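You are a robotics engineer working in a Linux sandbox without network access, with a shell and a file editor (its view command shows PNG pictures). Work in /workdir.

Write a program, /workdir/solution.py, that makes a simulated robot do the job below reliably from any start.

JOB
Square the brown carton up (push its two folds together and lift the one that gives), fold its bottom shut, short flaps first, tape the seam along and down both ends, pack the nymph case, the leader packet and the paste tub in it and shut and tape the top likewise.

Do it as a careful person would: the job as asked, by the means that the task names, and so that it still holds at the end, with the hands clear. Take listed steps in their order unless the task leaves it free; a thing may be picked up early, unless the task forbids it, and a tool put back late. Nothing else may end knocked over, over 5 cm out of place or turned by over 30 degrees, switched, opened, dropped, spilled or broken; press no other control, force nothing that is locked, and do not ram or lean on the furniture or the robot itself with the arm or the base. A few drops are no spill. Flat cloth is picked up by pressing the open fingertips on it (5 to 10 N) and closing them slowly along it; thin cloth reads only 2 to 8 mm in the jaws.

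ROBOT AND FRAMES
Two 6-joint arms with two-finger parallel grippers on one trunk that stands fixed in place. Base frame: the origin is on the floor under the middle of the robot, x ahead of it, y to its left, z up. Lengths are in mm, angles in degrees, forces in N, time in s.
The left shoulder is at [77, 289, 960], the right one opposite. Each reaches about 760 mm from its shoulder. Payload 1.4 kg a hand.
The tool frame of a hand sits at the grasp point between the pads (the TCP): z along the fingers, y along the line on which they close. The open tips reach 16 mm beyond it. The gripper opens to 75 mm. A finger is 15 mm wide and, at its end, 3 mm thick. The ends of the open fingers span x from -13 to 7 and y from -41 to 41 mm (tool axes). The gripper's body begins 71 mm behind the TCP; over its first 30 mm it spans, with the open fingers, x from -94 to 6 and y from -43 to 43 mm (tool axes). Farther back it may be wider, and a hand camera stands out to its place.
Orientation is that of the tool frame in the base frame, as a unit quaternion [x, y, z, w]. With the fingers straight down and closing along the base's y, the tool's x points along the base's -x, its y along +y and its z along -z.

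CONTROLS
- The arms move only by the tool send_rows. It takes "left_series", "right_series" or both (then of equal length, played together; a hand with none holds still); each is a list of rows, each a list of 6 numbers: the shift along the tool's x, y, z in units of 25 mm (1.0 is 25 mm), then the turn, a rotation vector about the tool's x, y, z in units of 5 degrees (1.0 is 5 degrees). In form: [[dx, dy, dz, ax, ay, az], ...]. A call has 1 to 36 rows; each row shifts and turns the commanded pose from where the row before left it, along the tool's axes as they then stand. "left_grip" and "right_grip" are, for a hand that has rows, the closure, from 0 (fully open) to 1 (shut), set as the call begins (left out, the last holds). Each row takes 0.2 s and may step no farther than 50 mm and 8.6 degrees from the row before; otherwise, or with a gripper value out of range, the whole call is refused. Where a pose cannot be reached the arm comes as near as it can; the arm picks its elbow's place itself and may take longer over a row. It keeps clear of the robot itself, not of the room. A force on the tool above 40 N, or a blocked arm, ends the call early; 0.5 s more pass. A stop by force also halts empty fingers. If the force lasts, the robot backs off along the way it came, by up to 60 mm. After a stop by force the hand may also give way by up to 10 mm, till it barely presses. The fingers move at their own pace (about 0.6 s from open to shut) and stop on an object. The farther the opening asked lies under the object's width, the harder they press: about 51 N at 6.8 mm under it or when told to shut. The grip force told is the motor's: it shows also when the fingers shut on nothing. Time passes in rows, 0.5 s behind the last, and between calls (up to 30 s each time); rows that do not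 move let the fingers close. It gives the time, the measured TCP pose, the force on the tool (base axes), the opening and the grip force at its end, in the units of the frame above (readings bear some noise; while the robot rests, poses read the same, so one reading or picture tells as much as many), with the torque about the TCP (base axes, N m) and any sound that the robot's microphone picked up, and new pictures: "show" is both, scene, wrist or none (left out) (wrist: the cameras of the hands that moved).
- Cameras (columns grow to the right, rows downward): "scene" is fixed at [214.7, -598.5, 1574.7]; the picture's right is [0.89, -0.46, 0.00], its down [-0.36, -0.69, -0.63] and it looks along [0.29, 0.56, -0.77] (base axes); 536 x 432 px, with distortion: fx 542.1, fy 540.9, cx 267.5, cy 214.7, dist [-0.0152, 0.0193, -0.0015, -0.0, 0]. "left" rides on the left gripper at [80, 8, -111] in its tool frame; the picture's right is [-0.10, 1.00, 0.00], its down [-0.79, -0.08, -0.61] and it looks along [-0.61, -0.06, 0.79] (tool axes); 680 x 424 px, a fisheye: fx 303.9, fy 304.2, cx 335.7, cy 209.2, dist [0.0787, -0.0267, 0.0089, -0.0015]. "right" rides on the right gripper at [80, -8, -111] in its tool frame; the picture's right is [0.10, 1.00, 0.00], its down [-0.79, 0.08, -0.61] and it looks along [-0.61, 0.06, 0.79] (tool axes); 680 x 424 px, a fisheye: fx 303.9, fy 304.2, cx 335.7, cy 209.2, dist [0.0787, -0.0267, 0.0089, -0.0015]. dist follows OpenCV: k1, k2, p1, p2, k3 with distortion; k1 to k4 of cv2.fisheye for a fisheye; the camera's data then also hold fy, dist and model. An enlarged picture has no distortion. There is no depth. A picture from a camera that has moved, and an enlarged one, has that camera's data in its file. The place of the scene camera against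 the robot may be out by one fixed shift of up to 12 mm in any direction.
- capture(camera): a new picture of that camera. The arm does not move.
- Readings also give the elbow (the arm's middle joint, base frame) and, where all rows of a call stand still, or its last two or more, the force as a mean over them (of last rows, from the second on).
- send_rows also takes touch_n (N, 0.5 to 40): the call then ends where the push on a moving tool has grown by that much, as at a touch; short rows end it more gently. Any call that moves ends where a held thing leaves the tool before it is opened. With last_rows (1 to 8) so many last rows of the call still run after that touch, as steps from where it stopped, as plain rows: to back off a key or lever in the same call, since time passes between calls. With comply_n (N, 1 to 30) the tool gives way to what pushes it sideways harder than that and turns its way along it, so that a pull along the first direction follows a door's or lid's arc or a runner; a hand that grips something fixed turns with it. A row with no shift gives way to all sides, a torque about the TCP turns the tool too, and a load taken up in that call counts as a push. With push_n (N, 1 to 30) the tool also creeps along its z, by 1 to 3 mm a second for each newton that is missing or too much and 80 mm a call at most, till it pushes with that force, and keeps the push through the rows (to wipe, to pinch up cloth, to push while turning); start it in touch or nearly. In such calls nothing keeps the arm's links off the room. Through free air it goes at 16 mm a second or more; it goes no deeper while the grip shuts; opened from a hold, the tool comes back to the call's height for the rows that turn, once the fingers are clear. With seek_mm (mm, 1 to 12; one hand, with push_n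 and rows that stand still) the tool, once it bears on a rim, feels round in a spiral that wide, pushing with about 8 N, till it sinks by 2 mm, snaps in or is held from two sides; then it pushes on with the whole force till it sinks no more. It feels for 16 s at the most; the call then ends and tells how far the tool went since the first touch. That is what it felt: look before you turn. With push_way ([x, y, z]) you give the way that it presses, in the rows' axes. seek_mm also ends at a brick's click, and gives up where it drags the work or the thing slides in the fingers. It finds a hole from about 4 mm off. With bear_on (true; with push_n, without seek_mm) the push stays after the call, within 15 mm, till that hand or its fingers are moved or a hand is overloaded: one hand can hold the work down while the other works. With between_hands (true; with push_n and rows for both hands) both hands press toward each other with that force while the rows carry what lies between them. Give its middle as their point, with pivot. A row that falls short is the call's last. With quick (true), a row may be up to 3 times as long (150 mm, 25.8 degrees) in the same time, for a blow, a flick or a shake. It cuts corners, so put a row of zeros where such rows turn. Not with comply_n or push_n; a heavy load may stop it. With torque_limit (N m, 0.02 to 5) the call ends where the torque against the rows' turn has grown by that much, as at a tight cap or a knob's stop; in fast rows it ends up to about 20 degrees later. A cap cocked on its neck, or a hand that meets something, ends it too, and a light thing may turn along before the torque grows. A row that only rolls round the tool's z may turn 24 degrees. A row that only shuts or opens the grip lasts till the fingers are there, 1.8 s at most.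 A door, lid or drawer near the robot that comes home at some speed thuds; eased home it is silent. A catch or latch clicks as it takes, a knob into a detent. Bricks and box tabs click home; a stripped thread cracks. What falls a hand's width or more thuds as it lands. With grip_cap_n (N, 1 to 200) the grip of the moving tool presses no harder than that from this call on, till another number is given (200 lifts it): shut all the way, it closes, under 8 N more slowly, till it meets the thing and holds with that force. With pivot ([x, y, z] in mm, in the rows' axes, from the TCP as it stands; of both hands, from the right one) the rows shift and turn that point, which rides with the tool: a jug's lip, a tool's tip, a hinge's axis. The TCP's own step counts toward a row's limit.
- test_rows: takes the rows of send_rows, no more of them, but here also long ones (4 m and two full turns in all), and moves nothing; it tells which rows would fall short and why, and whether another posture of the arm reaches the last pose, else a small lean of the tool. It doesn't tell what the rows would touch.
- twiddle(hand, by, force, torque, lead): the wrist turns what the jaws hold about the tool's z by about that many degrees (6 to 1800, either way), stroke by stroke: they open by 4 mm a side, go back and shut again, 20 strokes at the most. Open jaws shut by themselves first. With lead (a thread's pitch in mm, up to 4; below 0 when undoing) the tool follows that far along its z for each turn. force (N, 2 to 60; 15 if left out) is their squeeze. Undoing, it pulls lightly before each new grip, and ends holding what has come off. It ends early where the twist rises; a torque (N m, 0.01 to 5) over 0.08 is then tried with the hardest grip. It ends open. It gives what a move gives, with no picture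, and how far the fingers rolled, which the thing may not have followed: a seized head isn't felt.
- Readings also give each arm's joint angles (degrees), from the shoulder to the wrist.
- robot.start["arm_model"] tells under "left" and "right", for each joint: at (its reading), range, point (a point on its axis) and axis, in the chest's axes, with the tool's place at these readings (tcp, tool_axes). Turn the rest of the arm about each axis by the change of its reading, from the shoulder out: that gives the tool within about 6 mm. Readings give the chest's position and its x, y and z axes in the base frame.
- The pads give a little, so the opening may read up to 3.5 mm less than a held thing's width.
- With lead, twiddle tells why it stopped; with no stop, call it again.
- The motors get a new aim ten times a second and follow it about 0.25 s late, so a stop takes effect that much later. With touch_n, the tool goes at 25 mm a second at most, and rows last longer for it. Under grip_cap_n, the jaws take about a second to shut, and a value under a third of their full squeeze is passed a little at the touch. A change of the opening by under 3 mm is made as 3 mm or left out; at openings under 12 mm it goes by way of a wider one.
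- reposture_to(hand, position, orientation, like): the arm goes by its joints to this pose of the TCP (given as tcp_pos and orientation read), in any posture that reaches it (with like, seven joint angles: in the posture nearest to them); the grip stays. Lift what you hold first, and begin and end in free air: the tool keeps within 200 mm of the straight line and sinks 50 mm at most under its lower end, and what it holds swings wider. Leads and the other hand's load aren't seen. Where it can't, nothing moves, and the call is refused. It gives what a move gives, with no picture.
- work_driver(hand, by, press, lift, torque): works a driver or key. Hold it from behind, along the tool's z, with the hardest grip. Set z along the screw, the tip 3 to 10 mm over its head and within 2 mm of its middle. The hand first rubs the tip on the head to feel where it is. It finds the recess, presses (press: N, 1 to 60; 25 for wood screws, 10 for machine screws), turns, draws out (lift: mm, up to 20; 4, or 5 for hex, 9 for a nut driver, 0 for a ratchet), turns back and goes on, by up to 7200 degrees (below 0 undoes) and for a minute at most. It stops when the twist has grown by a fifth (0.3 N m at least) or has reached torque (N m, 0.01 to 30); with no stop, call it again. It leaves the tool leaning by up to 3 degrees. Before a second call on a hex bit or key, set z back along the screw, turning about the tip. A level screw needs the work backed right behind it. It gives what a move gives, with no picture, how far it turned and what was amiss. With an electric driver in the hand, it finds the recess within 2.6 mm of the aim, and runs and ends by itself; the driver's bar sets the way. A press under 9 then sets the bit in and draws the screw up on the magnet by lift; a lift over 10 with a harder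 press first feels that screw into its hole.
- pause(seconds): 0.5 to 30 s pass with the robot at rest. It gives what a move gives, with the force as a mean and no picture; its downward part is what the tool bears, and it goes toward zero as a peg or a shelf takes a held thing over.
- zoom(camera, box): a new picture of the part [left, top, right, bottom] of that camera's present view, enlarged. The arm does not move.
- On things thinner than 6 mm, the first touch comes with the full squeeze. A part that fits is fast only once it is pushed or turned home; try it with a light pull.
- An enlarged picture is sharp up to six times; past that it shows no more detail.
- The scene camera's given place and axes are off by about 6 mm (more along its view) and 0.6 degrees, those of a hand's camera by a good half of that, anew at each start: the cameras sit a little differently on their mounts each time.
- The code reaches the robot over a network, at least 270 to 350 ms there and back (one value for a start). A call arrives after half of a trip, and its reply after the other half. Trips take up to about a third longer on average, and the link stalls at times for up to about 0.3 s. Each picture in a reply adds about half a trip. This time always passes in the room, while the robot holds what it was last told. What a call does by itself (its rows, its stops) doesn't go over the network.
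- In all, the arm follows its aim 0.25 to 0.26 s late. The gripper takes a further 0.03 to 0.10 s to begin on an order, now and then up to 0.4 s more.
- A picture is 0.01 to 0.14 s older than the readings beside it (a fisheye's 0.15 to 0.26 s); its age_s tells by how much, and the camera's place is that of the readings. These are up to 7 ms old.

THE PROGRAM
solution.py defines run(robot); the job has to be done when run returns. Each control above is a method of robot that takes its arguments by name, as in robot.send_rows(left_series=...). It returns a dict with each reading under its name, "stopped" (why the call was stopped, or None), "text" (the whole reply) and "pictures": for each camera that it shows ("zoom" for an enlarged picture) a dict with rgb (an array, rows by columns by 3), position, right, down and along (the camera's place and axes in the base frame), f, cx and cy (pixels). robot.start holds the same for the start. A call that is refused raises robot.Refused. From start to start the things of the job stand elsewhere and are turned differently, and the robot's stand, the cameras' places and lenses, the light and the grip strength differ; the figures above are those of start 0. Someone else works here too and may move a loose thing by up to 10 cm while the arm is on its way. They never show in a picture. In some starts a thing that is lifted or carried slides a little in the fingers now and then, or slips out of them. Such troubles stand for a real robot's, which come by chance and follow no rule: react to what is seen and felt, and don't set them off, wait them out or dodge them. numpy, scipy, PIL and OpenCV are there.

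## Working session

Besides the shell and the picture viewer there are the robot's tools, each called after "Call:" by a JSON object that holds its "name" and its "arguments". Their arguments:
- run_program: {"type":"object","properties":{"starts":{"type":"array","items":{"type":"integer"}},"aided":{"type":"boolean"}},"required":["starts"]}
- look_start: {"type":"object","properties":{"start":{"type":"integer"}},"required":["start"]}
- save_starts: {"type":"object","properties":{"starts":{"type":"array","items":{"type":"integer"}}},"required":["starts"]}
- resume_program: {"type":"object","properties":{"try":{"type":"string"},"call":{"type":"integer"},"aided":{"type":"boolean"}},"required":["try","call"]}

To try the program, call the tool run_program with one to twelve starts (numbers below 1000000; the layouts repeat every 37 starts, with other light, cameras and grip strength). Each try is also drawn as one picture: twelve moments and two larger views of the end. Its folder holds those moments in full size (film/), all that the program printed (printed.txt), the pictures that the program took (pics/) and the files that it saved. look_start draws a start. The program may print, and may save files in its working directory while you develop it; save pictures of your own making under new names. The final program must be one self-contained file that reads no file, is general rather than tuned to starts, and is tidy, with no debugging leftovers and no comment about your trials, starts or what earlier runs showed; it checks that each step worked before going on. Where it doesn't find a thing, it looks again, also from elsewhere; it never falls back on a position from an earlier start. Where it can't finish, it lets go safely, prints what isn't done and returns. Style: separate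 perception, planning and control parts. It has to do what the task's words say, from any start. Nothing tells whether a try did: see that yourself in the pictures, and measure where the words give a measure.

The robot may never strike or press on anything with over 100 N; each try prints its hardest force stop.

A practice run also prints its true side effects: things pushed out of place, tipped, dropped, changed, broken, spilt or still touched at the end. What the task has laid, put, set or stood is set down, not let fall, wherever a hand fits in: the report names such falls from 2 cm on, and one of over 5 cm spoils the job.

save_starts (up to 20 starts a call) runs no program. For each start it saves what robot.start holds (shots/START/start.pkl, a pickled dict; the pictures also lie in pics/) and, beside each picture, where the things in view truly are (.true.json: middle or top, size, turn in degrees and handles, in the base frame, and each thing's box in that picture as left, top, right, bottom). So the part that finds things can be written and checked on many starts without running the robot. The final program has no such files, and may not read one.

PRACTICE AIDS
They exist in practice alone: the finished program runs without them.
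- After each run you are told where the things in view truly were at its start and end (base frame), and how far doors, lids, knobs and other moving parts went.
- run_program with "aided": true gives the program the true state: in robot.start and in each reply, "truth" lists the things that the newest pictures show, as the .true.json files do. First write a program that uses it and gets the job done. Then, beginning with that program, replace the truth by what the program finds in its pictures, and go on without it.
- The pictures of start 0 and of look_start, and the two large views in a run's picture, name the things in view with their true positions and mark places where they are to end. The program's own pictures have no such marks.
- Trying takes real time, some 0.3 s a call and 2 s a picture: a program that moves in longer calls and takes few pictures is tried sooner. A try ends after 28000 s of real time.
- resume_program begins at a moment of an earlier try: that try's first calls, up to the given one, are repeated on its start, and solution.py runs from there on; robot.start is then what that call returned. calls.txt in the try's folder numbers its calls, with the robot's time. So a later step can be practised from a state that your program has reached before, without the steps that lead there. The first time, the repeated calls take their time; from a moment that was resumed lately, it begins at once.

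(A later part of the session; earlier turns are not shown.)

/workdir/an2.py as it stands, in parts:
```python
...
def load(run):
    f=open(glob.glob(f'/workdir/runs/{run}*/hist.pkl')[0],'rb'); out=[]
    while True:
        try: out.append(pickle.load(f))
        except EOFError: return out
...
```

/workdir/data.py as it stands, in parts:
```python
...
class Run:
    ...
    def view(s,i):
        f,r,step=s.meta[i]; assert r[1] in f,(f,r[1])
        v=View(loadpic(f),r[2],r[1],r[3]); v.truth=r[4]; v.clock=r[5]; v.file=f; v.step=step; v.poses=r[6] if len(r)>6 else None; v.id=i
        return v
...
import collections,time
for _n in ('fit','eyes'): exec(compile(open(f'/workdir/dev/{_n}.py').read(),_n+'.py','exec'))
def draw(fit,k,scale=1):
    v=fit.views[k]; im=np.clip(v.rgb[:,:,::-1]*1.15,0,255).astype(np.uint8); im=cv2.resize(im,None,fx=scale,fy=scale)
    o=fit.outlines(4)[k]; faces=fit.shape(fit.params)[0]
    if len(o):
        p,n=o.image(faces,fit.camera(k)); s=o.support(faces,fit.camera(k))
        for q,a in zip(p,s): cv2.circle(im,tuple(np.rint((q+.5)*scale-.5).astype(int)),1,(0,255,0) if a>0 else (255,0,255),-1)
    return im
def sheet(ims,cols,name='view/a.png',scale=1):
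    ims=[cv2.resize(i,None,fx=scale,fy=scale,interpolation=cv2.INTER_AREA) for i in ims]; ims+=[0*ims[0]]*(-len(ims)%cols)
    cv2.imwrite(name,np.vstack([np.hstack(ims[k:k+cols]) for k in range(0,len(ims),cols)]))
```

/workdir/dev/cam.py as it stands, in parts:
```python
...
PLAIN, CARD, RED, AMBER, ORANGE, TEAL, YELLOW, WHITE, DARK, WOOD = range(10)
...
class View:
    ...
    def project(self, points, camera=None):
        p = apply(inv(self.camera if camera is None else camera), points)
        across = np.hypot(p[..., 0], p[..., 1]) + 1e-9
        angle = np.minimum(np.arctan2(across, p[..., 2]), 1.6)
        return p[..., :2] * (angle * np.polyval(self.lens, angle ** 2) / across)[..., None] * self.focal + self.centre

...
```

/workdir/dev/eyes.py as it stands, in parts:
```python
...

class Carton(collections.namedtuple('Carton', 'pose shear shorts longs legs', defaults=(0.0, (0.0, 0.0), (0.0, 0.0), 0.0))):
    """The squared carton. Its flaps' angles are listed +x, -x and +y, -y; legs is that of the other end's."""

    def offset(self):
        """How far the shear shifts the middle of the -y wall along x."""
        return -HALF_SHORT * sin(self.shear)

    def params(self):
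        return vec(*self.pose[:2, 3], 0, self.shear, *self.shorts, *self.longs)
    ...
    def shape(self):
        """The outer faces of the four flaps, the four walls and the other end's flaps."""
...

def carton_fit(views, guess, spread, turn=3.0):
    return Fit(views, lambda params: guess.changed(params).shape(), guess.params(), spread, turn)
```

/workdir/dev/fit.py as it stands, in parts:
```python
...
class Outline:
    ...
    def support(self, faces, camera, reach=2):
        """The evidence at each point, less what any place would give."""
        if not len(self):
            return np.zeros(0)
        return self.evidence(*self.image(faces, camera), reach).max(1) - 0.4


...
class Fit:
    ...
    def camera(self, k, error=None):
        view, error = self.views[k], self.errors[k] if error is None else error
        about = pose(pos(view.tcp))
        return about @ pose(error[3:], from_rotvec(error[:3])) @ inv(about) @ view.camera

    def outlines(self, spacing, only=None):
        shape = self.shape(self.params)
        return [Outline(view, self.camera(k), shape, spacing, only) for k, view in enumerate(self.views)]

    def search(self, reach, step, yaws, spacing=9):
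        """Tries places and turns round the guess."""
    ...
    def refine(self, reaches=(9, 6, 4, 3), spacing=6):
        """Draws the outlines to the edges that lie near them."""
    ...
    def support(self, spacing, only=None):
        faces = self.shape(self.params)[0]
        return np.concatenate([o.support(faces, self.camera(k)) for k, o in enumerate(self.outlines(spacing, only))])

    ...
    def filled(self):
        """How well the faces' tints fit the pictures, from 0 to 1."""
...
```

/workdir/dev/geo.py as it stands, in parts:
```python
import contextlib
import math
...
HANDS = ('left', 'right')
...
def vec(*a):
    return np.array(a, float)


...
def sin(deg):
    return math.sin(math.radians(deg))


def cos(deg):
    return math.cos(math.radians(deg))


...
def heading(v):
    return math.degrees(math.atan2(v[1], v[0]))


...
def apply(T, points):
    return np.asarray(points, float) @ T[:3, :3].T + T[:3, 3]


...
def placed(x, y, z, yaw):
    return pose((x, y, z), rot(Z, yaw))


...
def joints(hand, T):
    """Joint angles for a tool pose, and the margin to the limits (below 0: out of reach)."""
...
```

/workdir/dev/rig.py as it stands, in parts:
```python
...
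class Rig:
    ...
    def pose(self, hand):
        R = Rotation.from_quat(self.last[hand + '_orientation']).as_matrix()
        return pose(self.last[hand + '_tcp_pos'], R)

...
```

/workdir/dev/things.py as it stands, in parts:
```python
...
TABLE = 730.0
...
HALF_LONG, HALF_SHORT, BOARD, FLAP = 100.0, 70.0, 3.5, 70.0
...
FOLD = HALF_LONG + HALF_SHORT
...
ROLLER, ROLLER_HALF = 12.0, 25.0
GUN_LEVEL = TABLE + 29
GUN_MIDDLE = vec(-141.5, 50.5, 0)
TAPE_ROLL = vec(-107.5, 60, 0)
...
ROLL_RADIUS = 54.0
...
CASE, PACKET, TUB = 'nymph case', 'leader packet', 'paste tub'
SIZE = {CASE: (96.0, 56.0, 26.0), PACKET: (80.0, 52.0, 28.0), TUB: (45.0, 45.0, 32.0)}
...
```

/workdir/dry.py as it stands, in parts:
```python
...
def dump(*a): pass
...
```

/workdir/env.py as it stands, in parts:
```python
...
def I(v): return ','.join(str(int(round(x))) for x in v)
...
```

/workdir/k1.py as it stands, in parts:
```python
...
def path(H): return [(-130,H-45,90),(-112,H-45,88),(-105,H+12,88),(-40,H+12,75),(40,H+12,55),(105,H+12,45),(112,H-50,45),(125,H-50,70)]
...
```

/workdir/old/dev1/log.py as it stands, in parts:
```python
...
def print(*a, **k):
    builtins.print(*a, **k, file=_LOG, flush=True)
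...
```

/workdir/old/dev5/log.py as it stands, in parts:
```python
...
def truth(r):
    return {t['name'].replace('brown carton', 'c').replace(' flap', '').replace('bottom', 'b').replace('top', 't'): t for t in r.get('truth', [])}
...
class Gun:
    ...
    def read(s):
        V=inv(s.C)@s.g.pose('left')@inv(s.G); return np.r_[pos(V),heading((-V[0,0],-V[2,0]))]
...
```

```bash
cd /workdir; cat env.py; ls runs | tail -50 | tr '\n' ' '; cat > t1.py <<'E'
from data import *
import collections
for d in sorted(glob.glob('runs/*')):
    n=d.split('/')[-1]
    if int(n[:3])<57 or not os.path.exists(d+'/rec.pkl'): continue
    try:
        R=Run(n)
    except Exception as e: print(n,'err',e); continue
    c=collections.Counter(x[0] for x in R.calls)
    print(n,len(R.meta),dict(c),sorted({x[-1] for x in R.calls}))
E
python3 t1.py; du -sh runs; df -h . | tail -1
```

```text
import os,glob,pickle,sys
from res import recs
_src=''.join(open(f'/workdir/dev/{n}.py').read()+'\n' for n in ('geo','things','plan'))
exec(_src)
np.set_printoptions(precision=1, suppress=True, linewidth=200)
def I(v): return ','.join(str(int(round(x))) for x in v)
def rundir(r): return sorted(glob.glob(f'/workdir/runs/{r}*'))[0]
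def rpose(r,h): return pose(r[h+'_tcp_pos'],Rotation.from_quat(r[h+'_orientation']).as_matrix())
046_start20 047_start20 048_start20 049_start20 050_start20 051_start20 052_start20 053_start20 054_start17 054_start6 055_start22 056_start6 057_start10 058_start10 059_start10 060_start10 061_start10 062_start10 063_start10 064_start10 065_start10 066_start10 067_start10 068_start10 069_start10 070_start10 071_start10 072_start10 073_start10 074_start10 075_start17 075_start3 075_start34 076_start0 076_start18 076_start3 077_start0 077_start17 077_start18 077_start3 078_start0 078_start17 078_start18 078_start3 079_start0 079_start17 079_start18 079_start3 080_start17 081_start0 057_start10 39 {'find_flat': 9, 'find_gun': 1, 'find_item': 14, 'Ground': 1, 'fit_carton': 4} [0, 1]
058_start10 24 {'find_flat': 8, 'fit_carton': 4} [1]
059_start10 24 {'find_flat': 8, 'fit_carton': 4} [1]
060_start10 4 {'find_flat': 2} [1]
061_start10 0 {} []
062_start10 14 {'find_flat': 12} [1]
063_start10 6 {'find_flat': 3} [1]
064_start10 23 {'find_flat': 2, 'fit_carton': 8, 'find_gun': 3} [1, 2, 3, 4]
065_start10 4 {'fit_carton': 2} [2]
066_start10 12 {'find_flat': 3, 'fit_carton': 3} [1]
067_start10 0 {} []
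068_start10 5 {'fit_carton': 3} [2]
069_start10 8 {'fit_carton': 4} [2]
070_start10 14 {'fit_carton': 7} [2]
071_start10 30 {'fit_carton': 15, 'find_gun': 5, 'find_roller': 6} [2, 3, 4]
072_start10 10 {'fit_carton': 4} [5]
073_start10 0 {} []
074_start10 40 {'fit_carton': 17, 'find_item': 6, 'find_gun': 5, 'find_roller': 6} [5, 6, 7, 8]
075_start17 35 {'find_flat': 8, 'find_gun': 1, 'find_item': 10, 'Ground': 1, 'fit_carton': 4} [0, 1, 2]
075_start3 33 {'find_flat': 5, 'find_gun': 1, 'find_item': 14, 'Ground': 1, 'fit_carton': 4} [0, 1, 2]
075_start34 34 {'find_flat': 4, 'find_gun': 1, 'find_item': 17, 'Ground': 1, 'fit_carton': 4} [0, 1, 2]
076_start0 49 {'find_flat': 3, 'find_gun': 8, 'find_item': 11, 'Ground': 1, 'fit_carton': 10, 'find_roller': 1} [0, 1, 2, 3, 4]
076_start18 60 {'find_flat': 3, 'find_gun': 6, 'find_item': 9, 'Ground': 1, 'fit_carton': 20, 'find_roller': 6} [0, 1, 2, 3, 4, 5]
076_start3 46 {'find_flat': 4, 'find_gun': 4, 'find_item': 14, 'Ground': 1, 'fit_carton': 10} [0, 1, 2, 3, 4]
077_start0 45 {'find_flat': 3, 'find_gun': 7, 'find_item': 14, 'Ground': 1, 'fit_carton': 9} [0, 1, 2, 3, 4]
077_start17 43 {'find_flat': 6, 'find_gun': 7, 'find_item': 6, 'Ground': 1, 'fit_carton': 9} [0, 1, 2, 3, 4]
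077_start18 63 {'find_flat': 3, 'find_gun': 11, 'find_item': 6, 'Ground': 1, 'fit_carton': 25, 'find_roller': 12} [0, 1, 2, 3, 4]
077_start3 87 {'find_flat': 4, 'find_gun': 9, 'find_item': 23, 'Ground': 1, 'fit_carton': 26, 'find_roller': 6} [0, 1, 2, 3, 4, 5, 6, 7]
078_start0 44 {'find_flat': 3, 'find_gun': 5, 'find_item': 11, 'Ground': 1, 'fit_carton': 11} [0, 1, 2, 3, 4]
078_start17 119 {'find_flat': 8, 'find_gun': 13, 'find_item': 6, 'Ground': 1, 'fit_carton': 60, 'find_roller': 40} [0, 1, 2, 3, 4]
078_start18 149 {'find_flat': 3, 'find_gun': 17, 'find_item': 12, 'Ground': 1, 'fit_carton': 81, 'find_roller': 50} [0, 1, 2, 3, 4, 5, 6, 7]
078_start3 43 {'find_flat': 4, 'find_gun': 5, 'find_item': 14, 'Ground': 1, 'fit_carton': 8} [0, 1, 2, 3, 4]
079_start0 40 {'find_flat': 3, 'find_gun': 5, 'find_item': 11, 'Ground': 1, 'fit_carton': 9} [0, 1, 2, 3, 4]
079_start17 39 {'find_flat': 6, 'find_gun': 5, 'find_item': 6, 'Ground': 1, 'fit_carton': 8} [0, 1, 2, 3, 4]
079_start18 33 {'find_flat': 3, 'find_gun': 5, 'find_item': 6, 'Ground': 1, 'fit_carton': 8} [0, 1, 2, 3, 4]
079_start3 113 {'find_flat': 3, 'find_gun': 12, 'find_item': 22, 'Ground': 1, 'fit_carton': 47, 'find_roller': 20} [0, 1, 2, 3, 4, 5, 6, 7, 8]
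080_start17 12 {'fit_carton': 6} [4]
081_start0 82 {'fit_carton': 45, 'find_gun': 7, 'find_roller': 20, 'find_item': 6} [4, 5, 6, 7, 8]
1.4G	runs
/dev/vda        252G  3.0G   79G   4% /
```

```bash
cd /workdir; sed -i 's/^import contextlib/import collections\nimport contextlib/' dev/geo.py; cat > t2.py <<'E'
# camera errors with the carton fixed at the truth
from data import *
import multiprocessing as mp
def work(n):
    R=Run(n); out=[]
    for fn,ids,args,res,step in R.calls:
        if fn!='fit_carton' or res is None or args[1]: continue
        T=Carton(*res)
        if len(ids)!=2: continue
        vs=[R.view(i) for i in ids]
        f=carton_fit(vs,T,(0.3,0.3,0.1,0.3,2,2,2,2),4.0); f.slack[3:]=8
        f.search(0,10,[0]).refine((9,6,4,3,3))
        for k,v in enumerate(vs):
            o=f.outlines(6)[k]; s=o.support(f.shape(f.params)[0],f.camera(k)) if len(o) else np.zeros(1)
            out.append(dict(run=n,id=v.id,step=step,hand=v.hand,tcp=v.tcp,err=f.errors[k].copy(),share=(s>0).mean(),n=len(o),cam=v.camera,C=T.pose))
    return out
if __name__=='__main__':
    runs=[d.split('/')[-1] for d in sorted(glob.glob('runs/07[4-9]*')+glob.glob('runs/08*'))]
    with mp.Pool(2) as p: out=sum(p.map(work,runs),[])
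    pickle.dump(out,open('err.pkl','wb')); print(len(out))
E
export OMP_NUM_THREADS=1; time python3 t2.py; cat > t3.py <<'E'
from env import *
D=pickle.load(open('err.pkl','rb'))
for run in ('079_start3','078_start18','081_start0'):
  for h in HANDS:
    for d in D:
        if d['run']==run and d['hand']==h and d['share']>0.7:
            q=joints(h,d['tcp'])[0]
            print(run[4:],h[0],d['step'],'q',I(q),'rt',(d['tcp'][:3,:3].T@d['err'][:3]),'sh',d['err'][3:],round(d['share'],2))
E
python3 t3.py | awk 'NR%2==0' | head -70
```

```text
multiprocessing.pool.RemoteTraceback: 
"""
Traceback (most recent call last):
  File "/workdir/t2.py", line 10, in work
    vs=[R.view(i) for i in ids]
        ~~~~~~^^^
  File "/workdir/data.py", line 18, in view
    f,r,step=s.meta[i]; assert r[1] in f,(f,r[1])
                               ^^^^^^^^^
AssertionError: ('/workdir/runs/074_start10/pics/344_left.png', 'right')
"""

The above exception was the direct cause of the following exception:

Traceback (most recent call last):
  File "/workdir/t2.py", line 19, in <module>
    with mp.Pool(2) as p: out=sum(p.map(work,runs),[])
                                  ~~~~~^^^^^^^^^^^
AssertionError: ('/workdir/runs/074_start10/pics/344_left.png', 'right')

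real	1m15.645s
user	2m1.550s
sys	0m1.292s
Traceback (most recent call last):
  File "/workdir/t3.py", line 2, in <module>
    D=pickle.load(open('err.pkl','rb'))
                  ~~~~^^^^^^^^^^^^^^^^
FileNotFoundError: [Errno 2] No such file or directory: 'err.pkl'
```

```bash
cd /workdir; cat > t1.py <<'E'
from data import *
for d in sorted(glob.glob('runs/07[1-9]*')+glob.glob('runs/08*')):
    n=d.split('/')[-1]
    try: R=Run(n)
    except Exception as e: print(n,'err',e); continue
    bad=[i for i,(f,r,s) in enumerate(R.meta) if r[1] not in f]
    if bad: print(n,bad[:5],len(R.meta),len(glob.glob(d+'/pics/*.png')))
E
python3 t1.py;  sed -i 's/07\[4-9\]/07[5-9]/' t2.py; export OMP_NUM_THREADS=1; time python3 t2.py; python3 t3.py | awk 'NR%2==0' | head -70
```

```text
072_start10 [1, 2, 3, 4, 5] 10 11
074_start10 [1, 2, 3, 4, 5] 40 41
456
start3 l 2 q 12,-16,98,80,71,-48 rt [ 3.2  2.2 -0.9] sh [-2.9  4.8 -5.7] 0.96
start3 l 4 q 4,-19,100,80,69,-52 rt [ 4.4  1.1 -0.6] sh [-1.1  6.9 -7.5] 0.99
start3 l 4 q 9,-15,96,82,70,-49 rt [ 4.1  1.6 -0.1] sh [-0.7  6.5 -5.9] 0.98
start3 l 4 q 8,-15,97,82,69,-50 rt [ 3.7  2.1 -0.6] sh [ 0.3  2.8 -1.9] 0.99
start3 l 4 q 11,-16,97,80,71,-46 rt [ 3.8  2.8 -0.7] sh [ 3.2  2.8 -1.3] 1.0
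start3 l 4 q 10,-14,96,82,72,-49 rt [ 3.6  3.5 -0.4] sh [2.2 0.7 1.7] 0.95
start3 l 5 q 11,-19,114,69,69,-46 rt [ 2.9  2.2 -1.2] sh [-4.2  3.1 -4.9] 0.99
start3 l 6 q 10,-19,116,67,71,-48 rt [ 2.9  2.  -1.2] sh [-4.4  3.6 -5.9] 0.98
start3 l 6 q 5,-22,117,69,69,-54 rt [ 3.6  1.5 -1.3] sh [-3.   3.7 -6.2] 0.99
start3 l 7 q 8,-20,117,67,70,-49 rt [ 4.4  1.7 -0.3] sh [-0.3  6.5 -5.3] 0.99
start3 l 7 q 11,-21,117,66,71,-47 rt [ 3.6  3.9 -0.7] sh [ 1.6 -1.6  1.3] 0.99
start3 l 7 q 9,-23,118,69,71,-49 rt [ 3.1  3.6 -0.8] sh [-1.8 -1.   4. ] 0.98
start3 r 2 q 48,1,83,69,83,-12 rt [ 0.9 -4.7  0.7] sh [-15.3   7.9   7.7] 0.94
start3 r 4 q 53,5,80,71,85,-8 rt [ 0.2 -5.1  0.9] sh [-16.5   7.9   7.8] 0.94
start3 r 4 q 50,4,80,70,84,-13 rt [-0.1 -3.9 -0.1] sh [-9.9 11.3 11.8] 0.89
start3 r 4 q 49,2,83,69,84,-12 rt [ 0.9 -4.8  0.6] sh [-15.3  10.5   9.3] 0.76
start3 r 4 q 47,4,80,71,83,-12 rt [ 1.  -3.7  0.2] sh [-12.6  14.9  10.9] 0.91
start3 r 5 q 49,-1,102,55,84,-12 rt [ 0.8 -4.6  0.5] sh [-15.7   6.6   7.4] 0.98
start3 r 6 q 49,1,99,56,85,-10 rt [ 0.5 -4.9  0.5] sh [-14.3   7.3   4.8] 0.93
start3 r 6 q 54,3,97,57,87,-6 rt [ 0.1 -5.1  0.9] sh [-14.2   5.9   4. ] 0.98
start3 r 7 q 50,1,99,54,84,-12 rt [-0.6 -3.9 -0.3] sh [-8.5  7.7 13.5] 0.92
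start3 r 7 q 49,0,102,53,85,-11 rt [ 0.8 -4.7  0.8] sh [-13.8   8.1   9.8] 0.77
start18 l 1 q 24,-3,98,64,74,-34 rt [2.5 1.8 0.8] sh [4.7 8.3 1.3] 1.0
start18 l 4 q 18,-13,95,78,74,-43 rt [2.  0.9 2.4] sh [-0.1  9.8 -0.6] 1.0
start18 l 4 q 12,-12,94,79,70,-46 rt [ 2.4 -0.2  1.9] sh [-2.1 10.9 -2.1] 0.99
start18 l 4 q 21,-11,94,77,75,-37 rt [1.6 1.  1.9] sh [-2.4 12.8  0.5] 0.99
start18 l 4 q -5,-30,103,79,57,-61 rt [1.8 0.3 1.2] sh [-2.3  5.2  3. ] 0.95
start18 l 5 q 12,17,68,78,70,-46 rt [2.  1.6 1.6] sh [1.2 6.8 3. ] 0.97
start18 l 6 q 22,-13,112,60,75,-35 rt [0.8 1.2 1.1] sh [-4.1  7.4 -0.9] 1.0
start18 l 6 q 22,-15,113,61,74,-37 rt [0.9 1.5 1.3] sh [-4.6  9.  -0.8] 1.0
start18 l 7 q 19,-15,114,61,72,-39 rt [2.2 0.9 1.9] sh [-0.7  9.9  0.6] 1.0
start18 l 7 q 18,-13,112,63,73,-40 rt [1.7 2.3 1.3] sh [-0.6  7.1  4.9] 0.99
start18 l 7 q -6,-27,114,77,60,-62 rt [1.8 1.2 1.2] sh [-1.3  3.6  9.8] 0.97
start18 l 7 q -8,-28,114,81,61,-67 rt [1.7 1.  1.2] sh [-2.6  1.7  9.9] 0.92
start18 l 7 q -9,-27,114,80,60,-67 rt [1.6 1.1 1.1] sh [-3.3  1.7 10.3] 0.95
start18 l 7 q -9,-28,114,80,59,-68 rt [1.6 1.1 1.2] sh [-3.6  0.5 10.4] 0.95
start18 r 1 q 31,0,96,62,77,-28 rt [-0.9 -1.6 -2.5] sh [ 0.4 -1.8  2.7] 0.99
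start18 r 4 q 44,-1,85,72,82,-16 rt [-0.9 -2.4 -2. ] sh [-7.2 -7.2  1.2] 0.97
start18 r 4 q 45,5,79,71,82,-16 rt [-1.2 -1.6 -2.6] sh [-5.7 -0.4  5.4] 0.94
start18 r 4 q 42,-1,86,72,82,-19 rt [-0.2 -2.1 -2.1] sh [-9.3 -0.2  1.8] 0.79
start18 r 4 q 40,0,83,73,80,-18 rt [-0.8 -1.6 -2. ] sh [-5.1 -0.9  5.6] 0.74
start18 r 5 q 42,-6,106,56,82,-19 rt [-0.2 -2.1 -2.1] sh [-8.2 -2.9  0.7] 0.95
start18 r 6 q 41,-3,102,58,82,-19 rt [-0.4 -2.  -2.1] sh [-8.  -2.8  0.1] 1.0
start18 r 6 q 41,-3,101,59,82,-17 rt [-0.8 -2.1 -2.2] sh [-7.8 -4.1  0.3] 0.99
start18 r 7 q 42,-2,102,57,83,-20 rt [ 0.1 -2.3 -2.2] sh [-9.4 -1.3  1.4] 0.85
start18 r 7 q 43,-4,104,55,82,-17 rt [-0.5 -1.7 -1.8] sh [-7.3 -1.2  4. ] 0.84
start18 r 7 q 42,-3,102,58,81,-17 rt [-0.1 -0.9 -2.4] sh [-7.8  1.5  7.5] 0.83
start18 r 7 q 42,-3,101,58,81,-17 rt [-0.2 -0.9 -2.4] sh [-6.6  0.9  7.2] 0.81
start0 l 4 q 22,11,71,77,75,-35 rt [0.3 2.6 1. ] sh [-5.6  6.1 -4.8] 1.0
start0 l 4 q 21,9,73,77,73,-38 rt [0.7 2.3 1.3] sh [-3.7  6.1 -5.1] 1.0
start0 l 4 q 23,12,70,78,76,-35 rt [-0.2  2.6  0.7] sh [-5.6  6.3 -0.5] 0.99
start0 l 4 q 5,-4,81,83,64,-51 rt [0.9 2.8 0.5] sh [-3.4  0.8  0.8] 0.97
start0 l 5 q 15,29,50,82,71,-43 rt [1.4 3.2 0.6] sh [ 0.6  4.7 -0.7] 0.99
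start0 l 6 q 18,4,96,60,74,-39 rt [0.9 2.9 1.2] sh [-2.   4.1 -5.8] 0.99
start0 l 6 q 18,3,97,61,73,-40 rt [0.8 3.  1.1] sh [-2.6  4.6 -4.9] 1.0
start0 l 6 q 20,4,96,59,74,-37 rt [0.6 2.8 0.8] sh [-2.1  5.7 -5.9] 1.0
start0 l 7 q 20,6,94,60,74,-37 rt [0.5 2.1 0.8] sh [-5.7  9.1 -3.9] 0.99
start0 l 7 q 20,4,97,59,73,-37 rt [0.5 3.2 0.6] sh [-3.   5.9  0. ] 1.0
start0 l 7 q 22,2,98,60,75,-36 rt [0.1 4.4 0.6] sh [-1.4  1.7  4.1] 0.96
start0 r 4 q 26,6,80,70,75,-32 rt [-2.2  1.5  0.9] sh [-8.2 -9.  -0.7] 0.83
start0 r 4 q 28,10,74,74,75,-34 rt [-2.6  1.5  1.4] sh [-5.9 -8.6  0.2] 0.91
start0 r 5 q 24,27,54,75,74,-35 rt [-2.6  1.6  1.9] sh [-3.9 -9.8 -0. ] 0.92
start0 r 6 q 30,8,92,57,76,-28 rt [-1.5  1.7  1.6] sh [-9.5 -9.4 -1.7] 0.96
start0 r 6 q 30,8,93,58,77,-31 rt [-1.9  1.6  1.3] sh [ -9.1 -10.4  -2. ] 0.98
start0 r 6 q 28,7,94,57,76,-30 rt [-2.   1.3  1.5] sh [ -8.7 -11.4  -2.3] 0.96
start0 r 7 q 28,8,93,59,77,-33 rt [-1.9  1.   1.3] sh [-10.3  -9.3  -1.6] 0.72
real	1m7.495s
user	2m4.894s
sys	0m1.031s
```

```bash
cd /workdir; cat > t4.py <<'E'
from data import *
R=Run('079_start3')
for c in R.calls[:34]: print(c[0],c[1],c[2][0] if c[0]=='find_item' else '',c[-1],end=' | ')
sheet([R.view(i).rgb[:,:,::-1] for i in range(6)],2,scale=1)
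v=R.view(0)
for i in range(6):
    for k,t in R.view(i).truth.items():
        if i in (2,5) or 'gun' in k: print(i,{a:b for a,b in t.items() if a not in('box',)})
E
python3 t4.py | cut -c1-3000 | head -24
```

```text
find_flat [0, 1, 2, 3, 4, 5]  0 | find_gun [0, 1, 2, 3, 4, 5]  0 | find_item [0, 1, 2, 3, 4, 5] nymph case 0 | find_item [0, 1, 2, 3, 4, 5] leader packet 0 | find_item [0, 1, 2, 3, 4, 5] paste tub 0 | Ground [0, 1, 2, 3, 4, 5]  0 | find_item [6] paste tub 0 | find_item [7] paste tub 0 | find_item [8] paste tub 0 | find_item [9] paste tub 0 | find_item [10] paste tub 0 | find_item [11] leader packet 0 | find_item [12] leader packet 0 | find_item [13] leader packet 0 | find_item [14] nymph case 0 | find_item [15] nymph case 0 | find_item [16] nymph case 0 | find_item [17] nymph case 0 | find_item [18] nymph case 0 | find_flat [19, 20]  1 | find_flat [21, 22]  1 | fit_carton [23, 24]  1 | fit_carton [25, 26]  2 | find_gun [27]  3 | find_gun [28]  3 | find_gun [29]  3 | find_gun [30]  3 | fit_carton [31, 32]  4 | fit_carton [33, 34]  4 | fit_carton [35, 36]  4 | fit_carton [37, 38]  4 | fit_carton [39, 40]  4 | fit_carton [41, 42]  4 | fit_carton [43, 44]  4 | 0 {'name': 'red tape gun', 'centre': [422.0, 532.0, 759.0], 'size': [307.0, 125.0, 58.0], 'yaw': 2.0, 'tilt': 0, 'foot_top_z': [730.0, 788.0], 'handles': [[329.0, 512.0, 759.0]]}
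1 {'name': 'red tape gun', 'centre': [422.0, 532.0, 759.0], 'size': [307.0, 125.0, 58.0], 'yaw': 2.0, 'tilt': 0, 'foot_top_z': [730.0, 788.0], 'handles': [[329.0, 512.0, 759.0]]}
2 {'name': 'brown carton', 'centre': [372.0, 325.0, 732.0], 'size': [200.0, 91.0, 4.0], 'yaw': -79.0, 'tilt': 0, 'foot_top_z': [730.0, 733.0]}
2 {'name': 'nymph case', 'centre': [582.0, -89.0, 743.0], 'size': [96.0, 56.0, 26.0], 'yaw': 87.0, 'tilt': 0, 'foot_top_z': [730.0, 756.0]}
2 {'name': 'brown carton inside', 'top': [333.0, 317.0, 803.0], 'size': [188.0, 128.0], 'yaw': -79.0}
2 {'name': 'leader packet', 'centre': [324.0, -5.0, 744.0], 'size': [80.0, 52.0, 28.0], 'yaw': 12.0, 'tilt': 0, 'foot_top_z': [730.0, 758.0]}
2 {'name': 'paste tub', 'centre': [255.0, -86.0, 746.0], 'size': [45.0, 45.0, 32.0], 'yaw': -126.0, 'tilt': 0, 'foot_top_z': [730.0, 762.0]}
2 {'name': 'brown carton left bottom flap', 'centre': [290.0, 339.0, 738.0], 'handles': [[268.0, 312.0, 739.0]], 'moves': 'turns', 'axis': [0.2, -0.98, 0.03], 'pivot': [325.0, 346.0, 738.0], 'now': 0.0, 'shut_open': [90.0, 0.0]}
2 {'name': 'spool nut', 'centre': [410.0, -455.0, 775.0], 'size': [16.0, 16.0, 18.0], 'yaw': -90.0, 'tilt': 0, 'foot_top_z': [766.0, 784.0]}
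2 {'name': 'brown carton front bottom flap', 'centre': [292.0, 309.0, 732.0], 'handles': [[259.0, 335.0, 732.0]], 'moves': 'turns', 'axis': [-0.2, 0.98, 0.0], 'pivot': [327.0, 316.0, 732.0], 'now': 0.0, 'shut_open': [90.0, 0.0]}
2 {'name': 'brown carton left wall', 'centre': [366.0, 354.0, 738.0], 'moves': 'turns', 'axis': [-0.98, -0.2, 0.0], 'pivot': [380.0, 286.0, 739.0], 'now': 2.0, 'shut_open': [90.0, 0.0]}
2 {'name': 'reel spool', 'centre': [410.0, -455.0, 759.0], 'size': [59.0, 59.0, 37.0], 'yaw': -130.0, 'tilt': 0, 'foot_top_z': [741.0, 778.0]}
2 {'name': 'reel frame', 'centre': [416.0, -455.0, 754.0], 'size': [60.0, 72.0, 38.0], 'yaw': -90.0, 'tilt': 0, 'foot_top_z': [735.0, 773.0]}
2 {'name': 'brown carton left top flap', 'centre': [442.0, 369.0, 738.0], 'handles': [[469.0, 375.0, 738.0]], 'moves': 'turns', 'axis': [-0.2, 0.98, -0.03], 'pivot': [407.0, 362.0, 738.0], 'now': 0.0, 'shut_open': [90.0, 0.0]}
2 {'name': 'red tape gun', 'centre': [422.0, 532.0, 759.0], 'size': [307.0, 125.0, 58.0], 'yaw': 2.0, 'tilt': 0, 'foot_top_z': [730.0, 788.0], 'handles': [[329.0, 512.0, 759.0]]}
2 {'name': 'brown carton front top flap', 'centre': [452.0, 341.0, 732.0], 'handles': [[478.0, 346.0, 732.0]], 'moves': 'turns', 'axis': [0.2, -0.98, 0.0], 'pivot': [417.0, 334.0, 732.0], 'now': 0.0, 'shut_open': [90.0, 0.0]}
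2 {'name': 'brown carton back bottom flap', 'centre': [320.0, 172.0, 741.0], 'handles': [[299.0, 134.0, 741.0]], 'moves': 'turns', 'axis': [0.2, -0.98, 0.0], 'pivot': [355.0, 179.0, 741.0], 'now': 0.0, 'shut_open': [90.0, 0.0]}
2 {'name': 'scrap tray', 'centre': [410.0, -255.0, 741.0], 'size': [100.0, 80.0, 22.0], 'yaw': -87.0, 'tilt': 0, 'foot_top_z': [730.0, 752.0]}
3 {'name': 'red tape gun', 'centre': [422.0, 532.0, 759.0], 'size': [307.0, 125.0, 58.0], 'yaw': 2.0, 'tilt': 0, 'foot_top_z': [730.0, 788.0], 'handles': [[329.0, 512.0, 759.0]]}
5 {'name': 'brown carton', 'centre': [372.0, 325.0, 732.0], 'size': [200.0, 91.0, 4.0], 'yaw': -79.0, 'tilt': 0, 'foot_top_z': [730.0, 733.0]}
5 {'name': 'nymph case', 'centre': [582.0, -89.0, 743.0], 'size': [96.0, 56.0, 26.0], 'yaw': 87.0, 'tilt': 0, 'foot_top_z': [730.0, 756.0]}
5 {'name': 'brown carton inside', 'top': [333.0, 317.0, 803.0], 'size': [188.0, 128.0], 'yaw': -79.0}
5 {'name': 'leader packet', 'centre': [324.0, -5.0, 744.0], 'size': [80.0, 52.0, 28.0], 'yaw': 12.0, 'tilt': 0, 'foot_top_z': [730.0, 758.0]}
5 {'name': 'paste tub', 'centre': [255.0, -86.0, 746.0], 'size': [45.0, 45.0, 32.0], 'yaw': -126.0, 'tilt': 0, 'foot_top_z': [730.0, 762.0]}
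```

View /workdir/view/a.png

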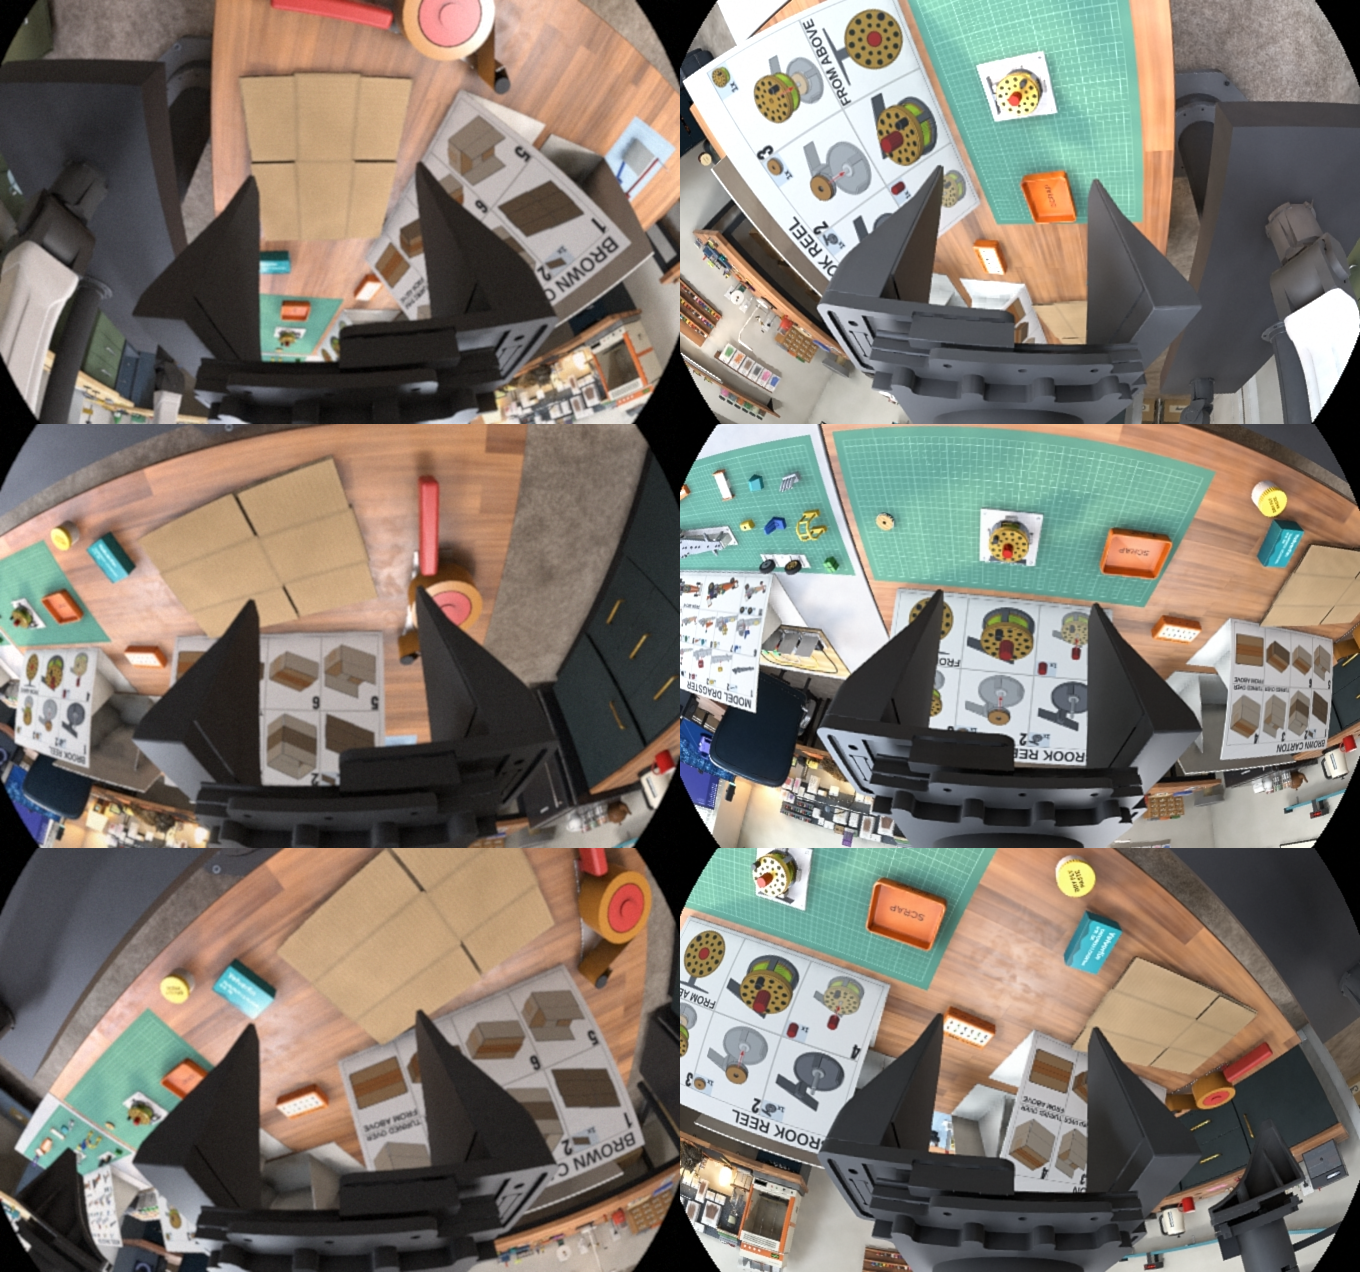

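```bash
cd /workdir; cat > t4.py <<'E'
from data import *
R=Run('079_start3')
def crop(v,p,r,s=300):
    c=v.project(vec(*p)).astype(int); im=cv2.copyMakeBorder(v.rgb[:,:,::-1],200,200,200,200,0)
    return cv2.resize(im[c[1]+200-r:c[1]+200+r,c[0]+200-r:c[0]+200+r],(s,s),interpolation=cv2.INTER_CUBIC)
ims=[]
for i,n,r in ((6,'paste tub',50),(7,'paste tub',70),(11,'leader packet',60),(12,'leader packet',110),(14,'nymph case',60),(17,'nymph case',110),(27,'red tape gun',170),(28,'red tape gun',190),(29,'red tape gun',170),(30,'red tape gun',170),(19,'brown carton',190),(22,'brown carton back wall',190)):
    v=R.view(i); t=v.truth.get(n) or list(v.truth.values())[0]; ims.append(crop(v,t['centre'],r,340))
sheet(ims,4)
E
python3 t4.py
```

```text
(no output)
```

View /workdir/view/a.png

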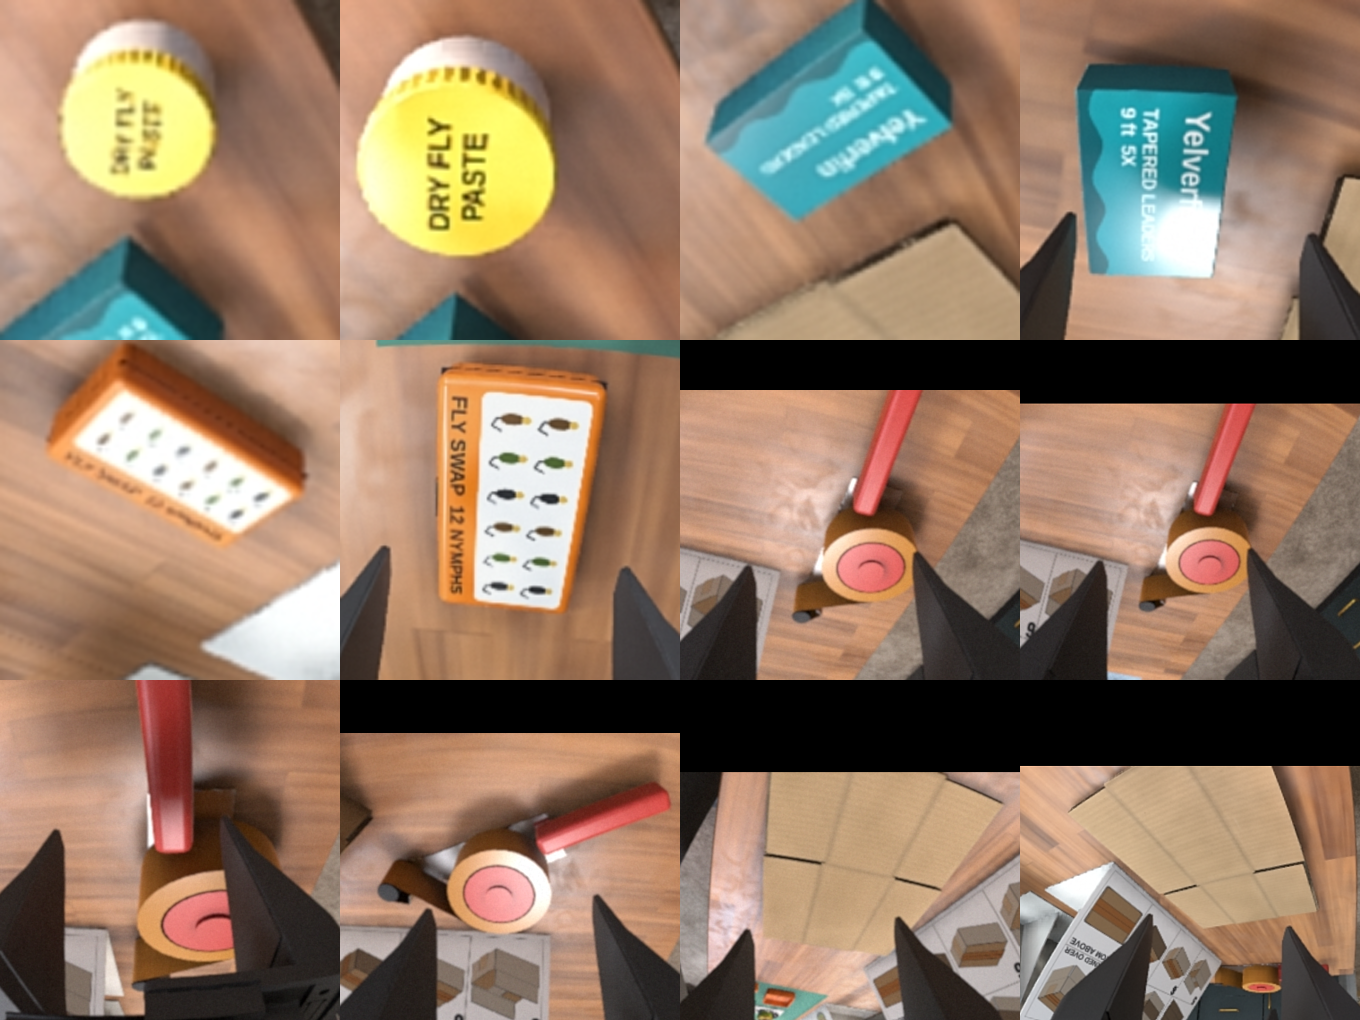

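```bash
cd /workdir; cat > dev/shapes.py <<'E'
# ---------------------------------------------------------------- perception: how the things look
# A shape is a pair: an array of flat four-cornered faces, and the tint of each.

def patch(xs, ys, z, tint):
    return vec([(xs[i], ys[j], z) for i, j in ((0, 0), (1, 0), (1, 1), (0, 1))]), [tint]


def disc(ring, z, tint):
    n = len(ring)
    return vec(*[[(*ring[i], z) for i in (k, k + 1, n - 2 - k, n - 1 - k)] for k in range(n // 2 - 1)]), [tint] * (n // 2 - 1)


def band(ring, zs, tint):
    sides = zip(ring, np.roll(ring, -1, 0))
    return vec(*[[(*a, zs[0]), (*b, zs[0]), (*b, zs[1]), (*a, zs[1])] for a, b in sides]), [tint] * len(ring)


def circle(centre, radius, n=14):
    return vec(*centre[:2]) + radius * (1 + 3.3 / n ** 2) * vec(*[(cos(a), sin(a)) for a in np.arange(n) * 360 / n])


def rectangle(xs, ys):
    return patch(xs, ys, 0, PLAIN)[0][0, :, :2]


def together(*shapes):
    return np.vstack([faces for faces, _ in shapes]), np.concatenate([tint for _, tint in shapes])


def prism(ring, zs, tint):
    return together(disc(ring, zs[1], tint), band(ring, zs, tint))


def block(size, tint):
    x, y, z = np.outer(size, (-0.5, 0.5))
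    return prism(rectangle(x, y), z, tint)


FLAT, GUN = 'flat carton', 'tape gun'
SLOT = HALF_LONG - HALF_SHORT
LOOKS = {
    FLAT: together(patch((-116, 116), (-FOLD, FOLD), 10, CARD),
                   *[patch((44 * s, 116 * s), (SLOT - 2.2, SLOT + 2.2), 10.3, DARK) for s in (1, -1)]),
    GUN: together(prism(rectangle((-295, -173), (22.5, 44.5)), (-15, 15), RED),
                  prism(circle(TAPE_ROLL, ROLL_RADIUS), (-24, 24), AMBER),
                  disc(circle(TAPE_ROLL, 37), 25, RED),
                  disc(circle((0, 0), ROLLER, 8), ROLLER_HALF, DARK)),
    CASE: together(block(SIZE[CASE], ORANGE), patch((-43, 43), (-13, 24), 13.3, WHITE)),
    PACKET: block(SIZE[PACKET], TEAL),
    TUB: together(prism(circle((0, 0), 22.5), (8, 16), YELLOW), band(circle((0, 0), 21.5), (-16, 8), PLAIN))}
LEVEL = {FLAT: TABLE, GUN: GUN_LEVEL, **{name: TABLE + size[2] / 2 for name, size in SIZE.items()}}
MIDDLE = collections.defaultdict(lambda: np.zeros(3), {GUN: GUN_MIDDLE})


E
python3 - <<'E'
s=open('/workdir/dev/eyes.py').read()
a=s.index('class Carton'); b=s.index('def carton_fit')
open('/workdir/dev/shapes.py','a').write(s[a:b].rstrip()+'\n')
open('/workdir/dev/eyes.py','w').write(s[:a]+s[b:]+'''

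def lying(name, params):
    return placed(*params[:2], LEVEL[name], params[2]) @ pose(-MIDDLE[name])


def lying_fit(views, name, guess, spread, turn=3.0):
    faces, tint = LOOKS[name]
    params = (*apply(guess, MIDDLE[name])[:2], heading(guess[:3, 0]))
    return Fit(views, lambda p: (apply(lying(name, p), faces), tint), params, spread, turn)
''')
E
sed -i "s/for _n in ('fit','eyes')/for _n in ('shapes','fit','eyes')/" data.py
cat >> data.py <<'E'
def truth_of(views,name):
    T={}
    for v in views: T.update(v.truth)
    if name==FLAT:
        if 'brown carton' in T: t=T['brown carton']; return placed(*t['centre'][:2],TABLE,t['yaw']+90)@pose((0,-70,0))
        for n,y in (('brown carton back wall',-70),('brown carton left wall',100)):
            if n in T: t=T[n]; return placed(*t['centre'][:2],TABLE,heading(t['axis'])+180)@pose((0,-y,0))
        return None
    t=T.get('red tape gun' if name==GUN else name)
    return None if t is None else placed(*t['centre'],t['yaw'])@pose(-MIDDLE[name])
E
cat > t4.py <<'E'
from data import *
R=Run('079_start3')
ims=[]
for i,n,r in ((6,TUB,50),(7,TUB,70),(11,PACKET,60),(12,PACKET,110),(14,CASE,60),(17,CASE,110),(27,GUN,170),(4,GUN,130),(29,GUN,170),(30,GUN,170),(19,FLAT,190),(22,FLAT,190)):
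    v=R.view(i); T=truth_of([v,R.view(i-1)][::-1],n)
    f=lying_fit([v],n,T,(.3,.3,.1),4).search(0,10,[0]).refine()
    print(n,f.errors[0],round(f.score),round(f.share,2),round(f.filled(),2))
    c=(2*v.project(apply(T,MIDDLE[n]),f.camera(0))).astype(int); im=cv2.copyMakeBorder(draw(f,0,2),400,400,400,400,0); r*=2
    ims.append(cv2.resize(im[c[1]+400-r:c[1]+400+r,c[0]+400-r:c[0]+400+r],(340,340),interpolation=cv2.INTER_AREA))
sheet(ims,4)
E
python3 t4.py
```

```text
paste tub [ 5.9 -0.4  1.4  0.   2.1  1.2] 132 0.89 0.95
paste tub [ 4.8  2.6 -0.2 -4.6  8.9  0.9] 258 0.93 0.94
leader packet [ 6.  -0.5 -0.  -1.   1.   3.7] 281 0.93 0.97
leader packet [ 4.7 -1.5 -1.5 -7.5  8.6  1.1] 405 0.95 0.8
nymph case [ 3.1 -4.7  0.  -1.  -0.4  4.5] 386 0.95 0.71
nymph case [ 1.4 -2.4 -1.6 -2.   2.9  4.7] 863 0.97 0.7
tape gun [-6.3  3.7 -1.7  1.2 -3.9 -2.7] 640 0.97 0.66
tape gun [ 1.5  3.8 -0.8 -0.5  0.5  0.7] 253 0.92 0.82
tape gun [ -6.    3.3  -1.4  -0.8 -13.4  -6.3] 650 0.93 0.71
tape gun [-3.4  4.7 -1.6  5.  -0.7 -4.8] 621 0.97 0.54
flat carton [ -2.9   3.5  -1.6   3.7 -12.1  -2.2] 388 0.94 0.83
flat carton [ 5.  -2.3 -0.7 -4.3  0.6  3. ] 413 0.95 0.85
```

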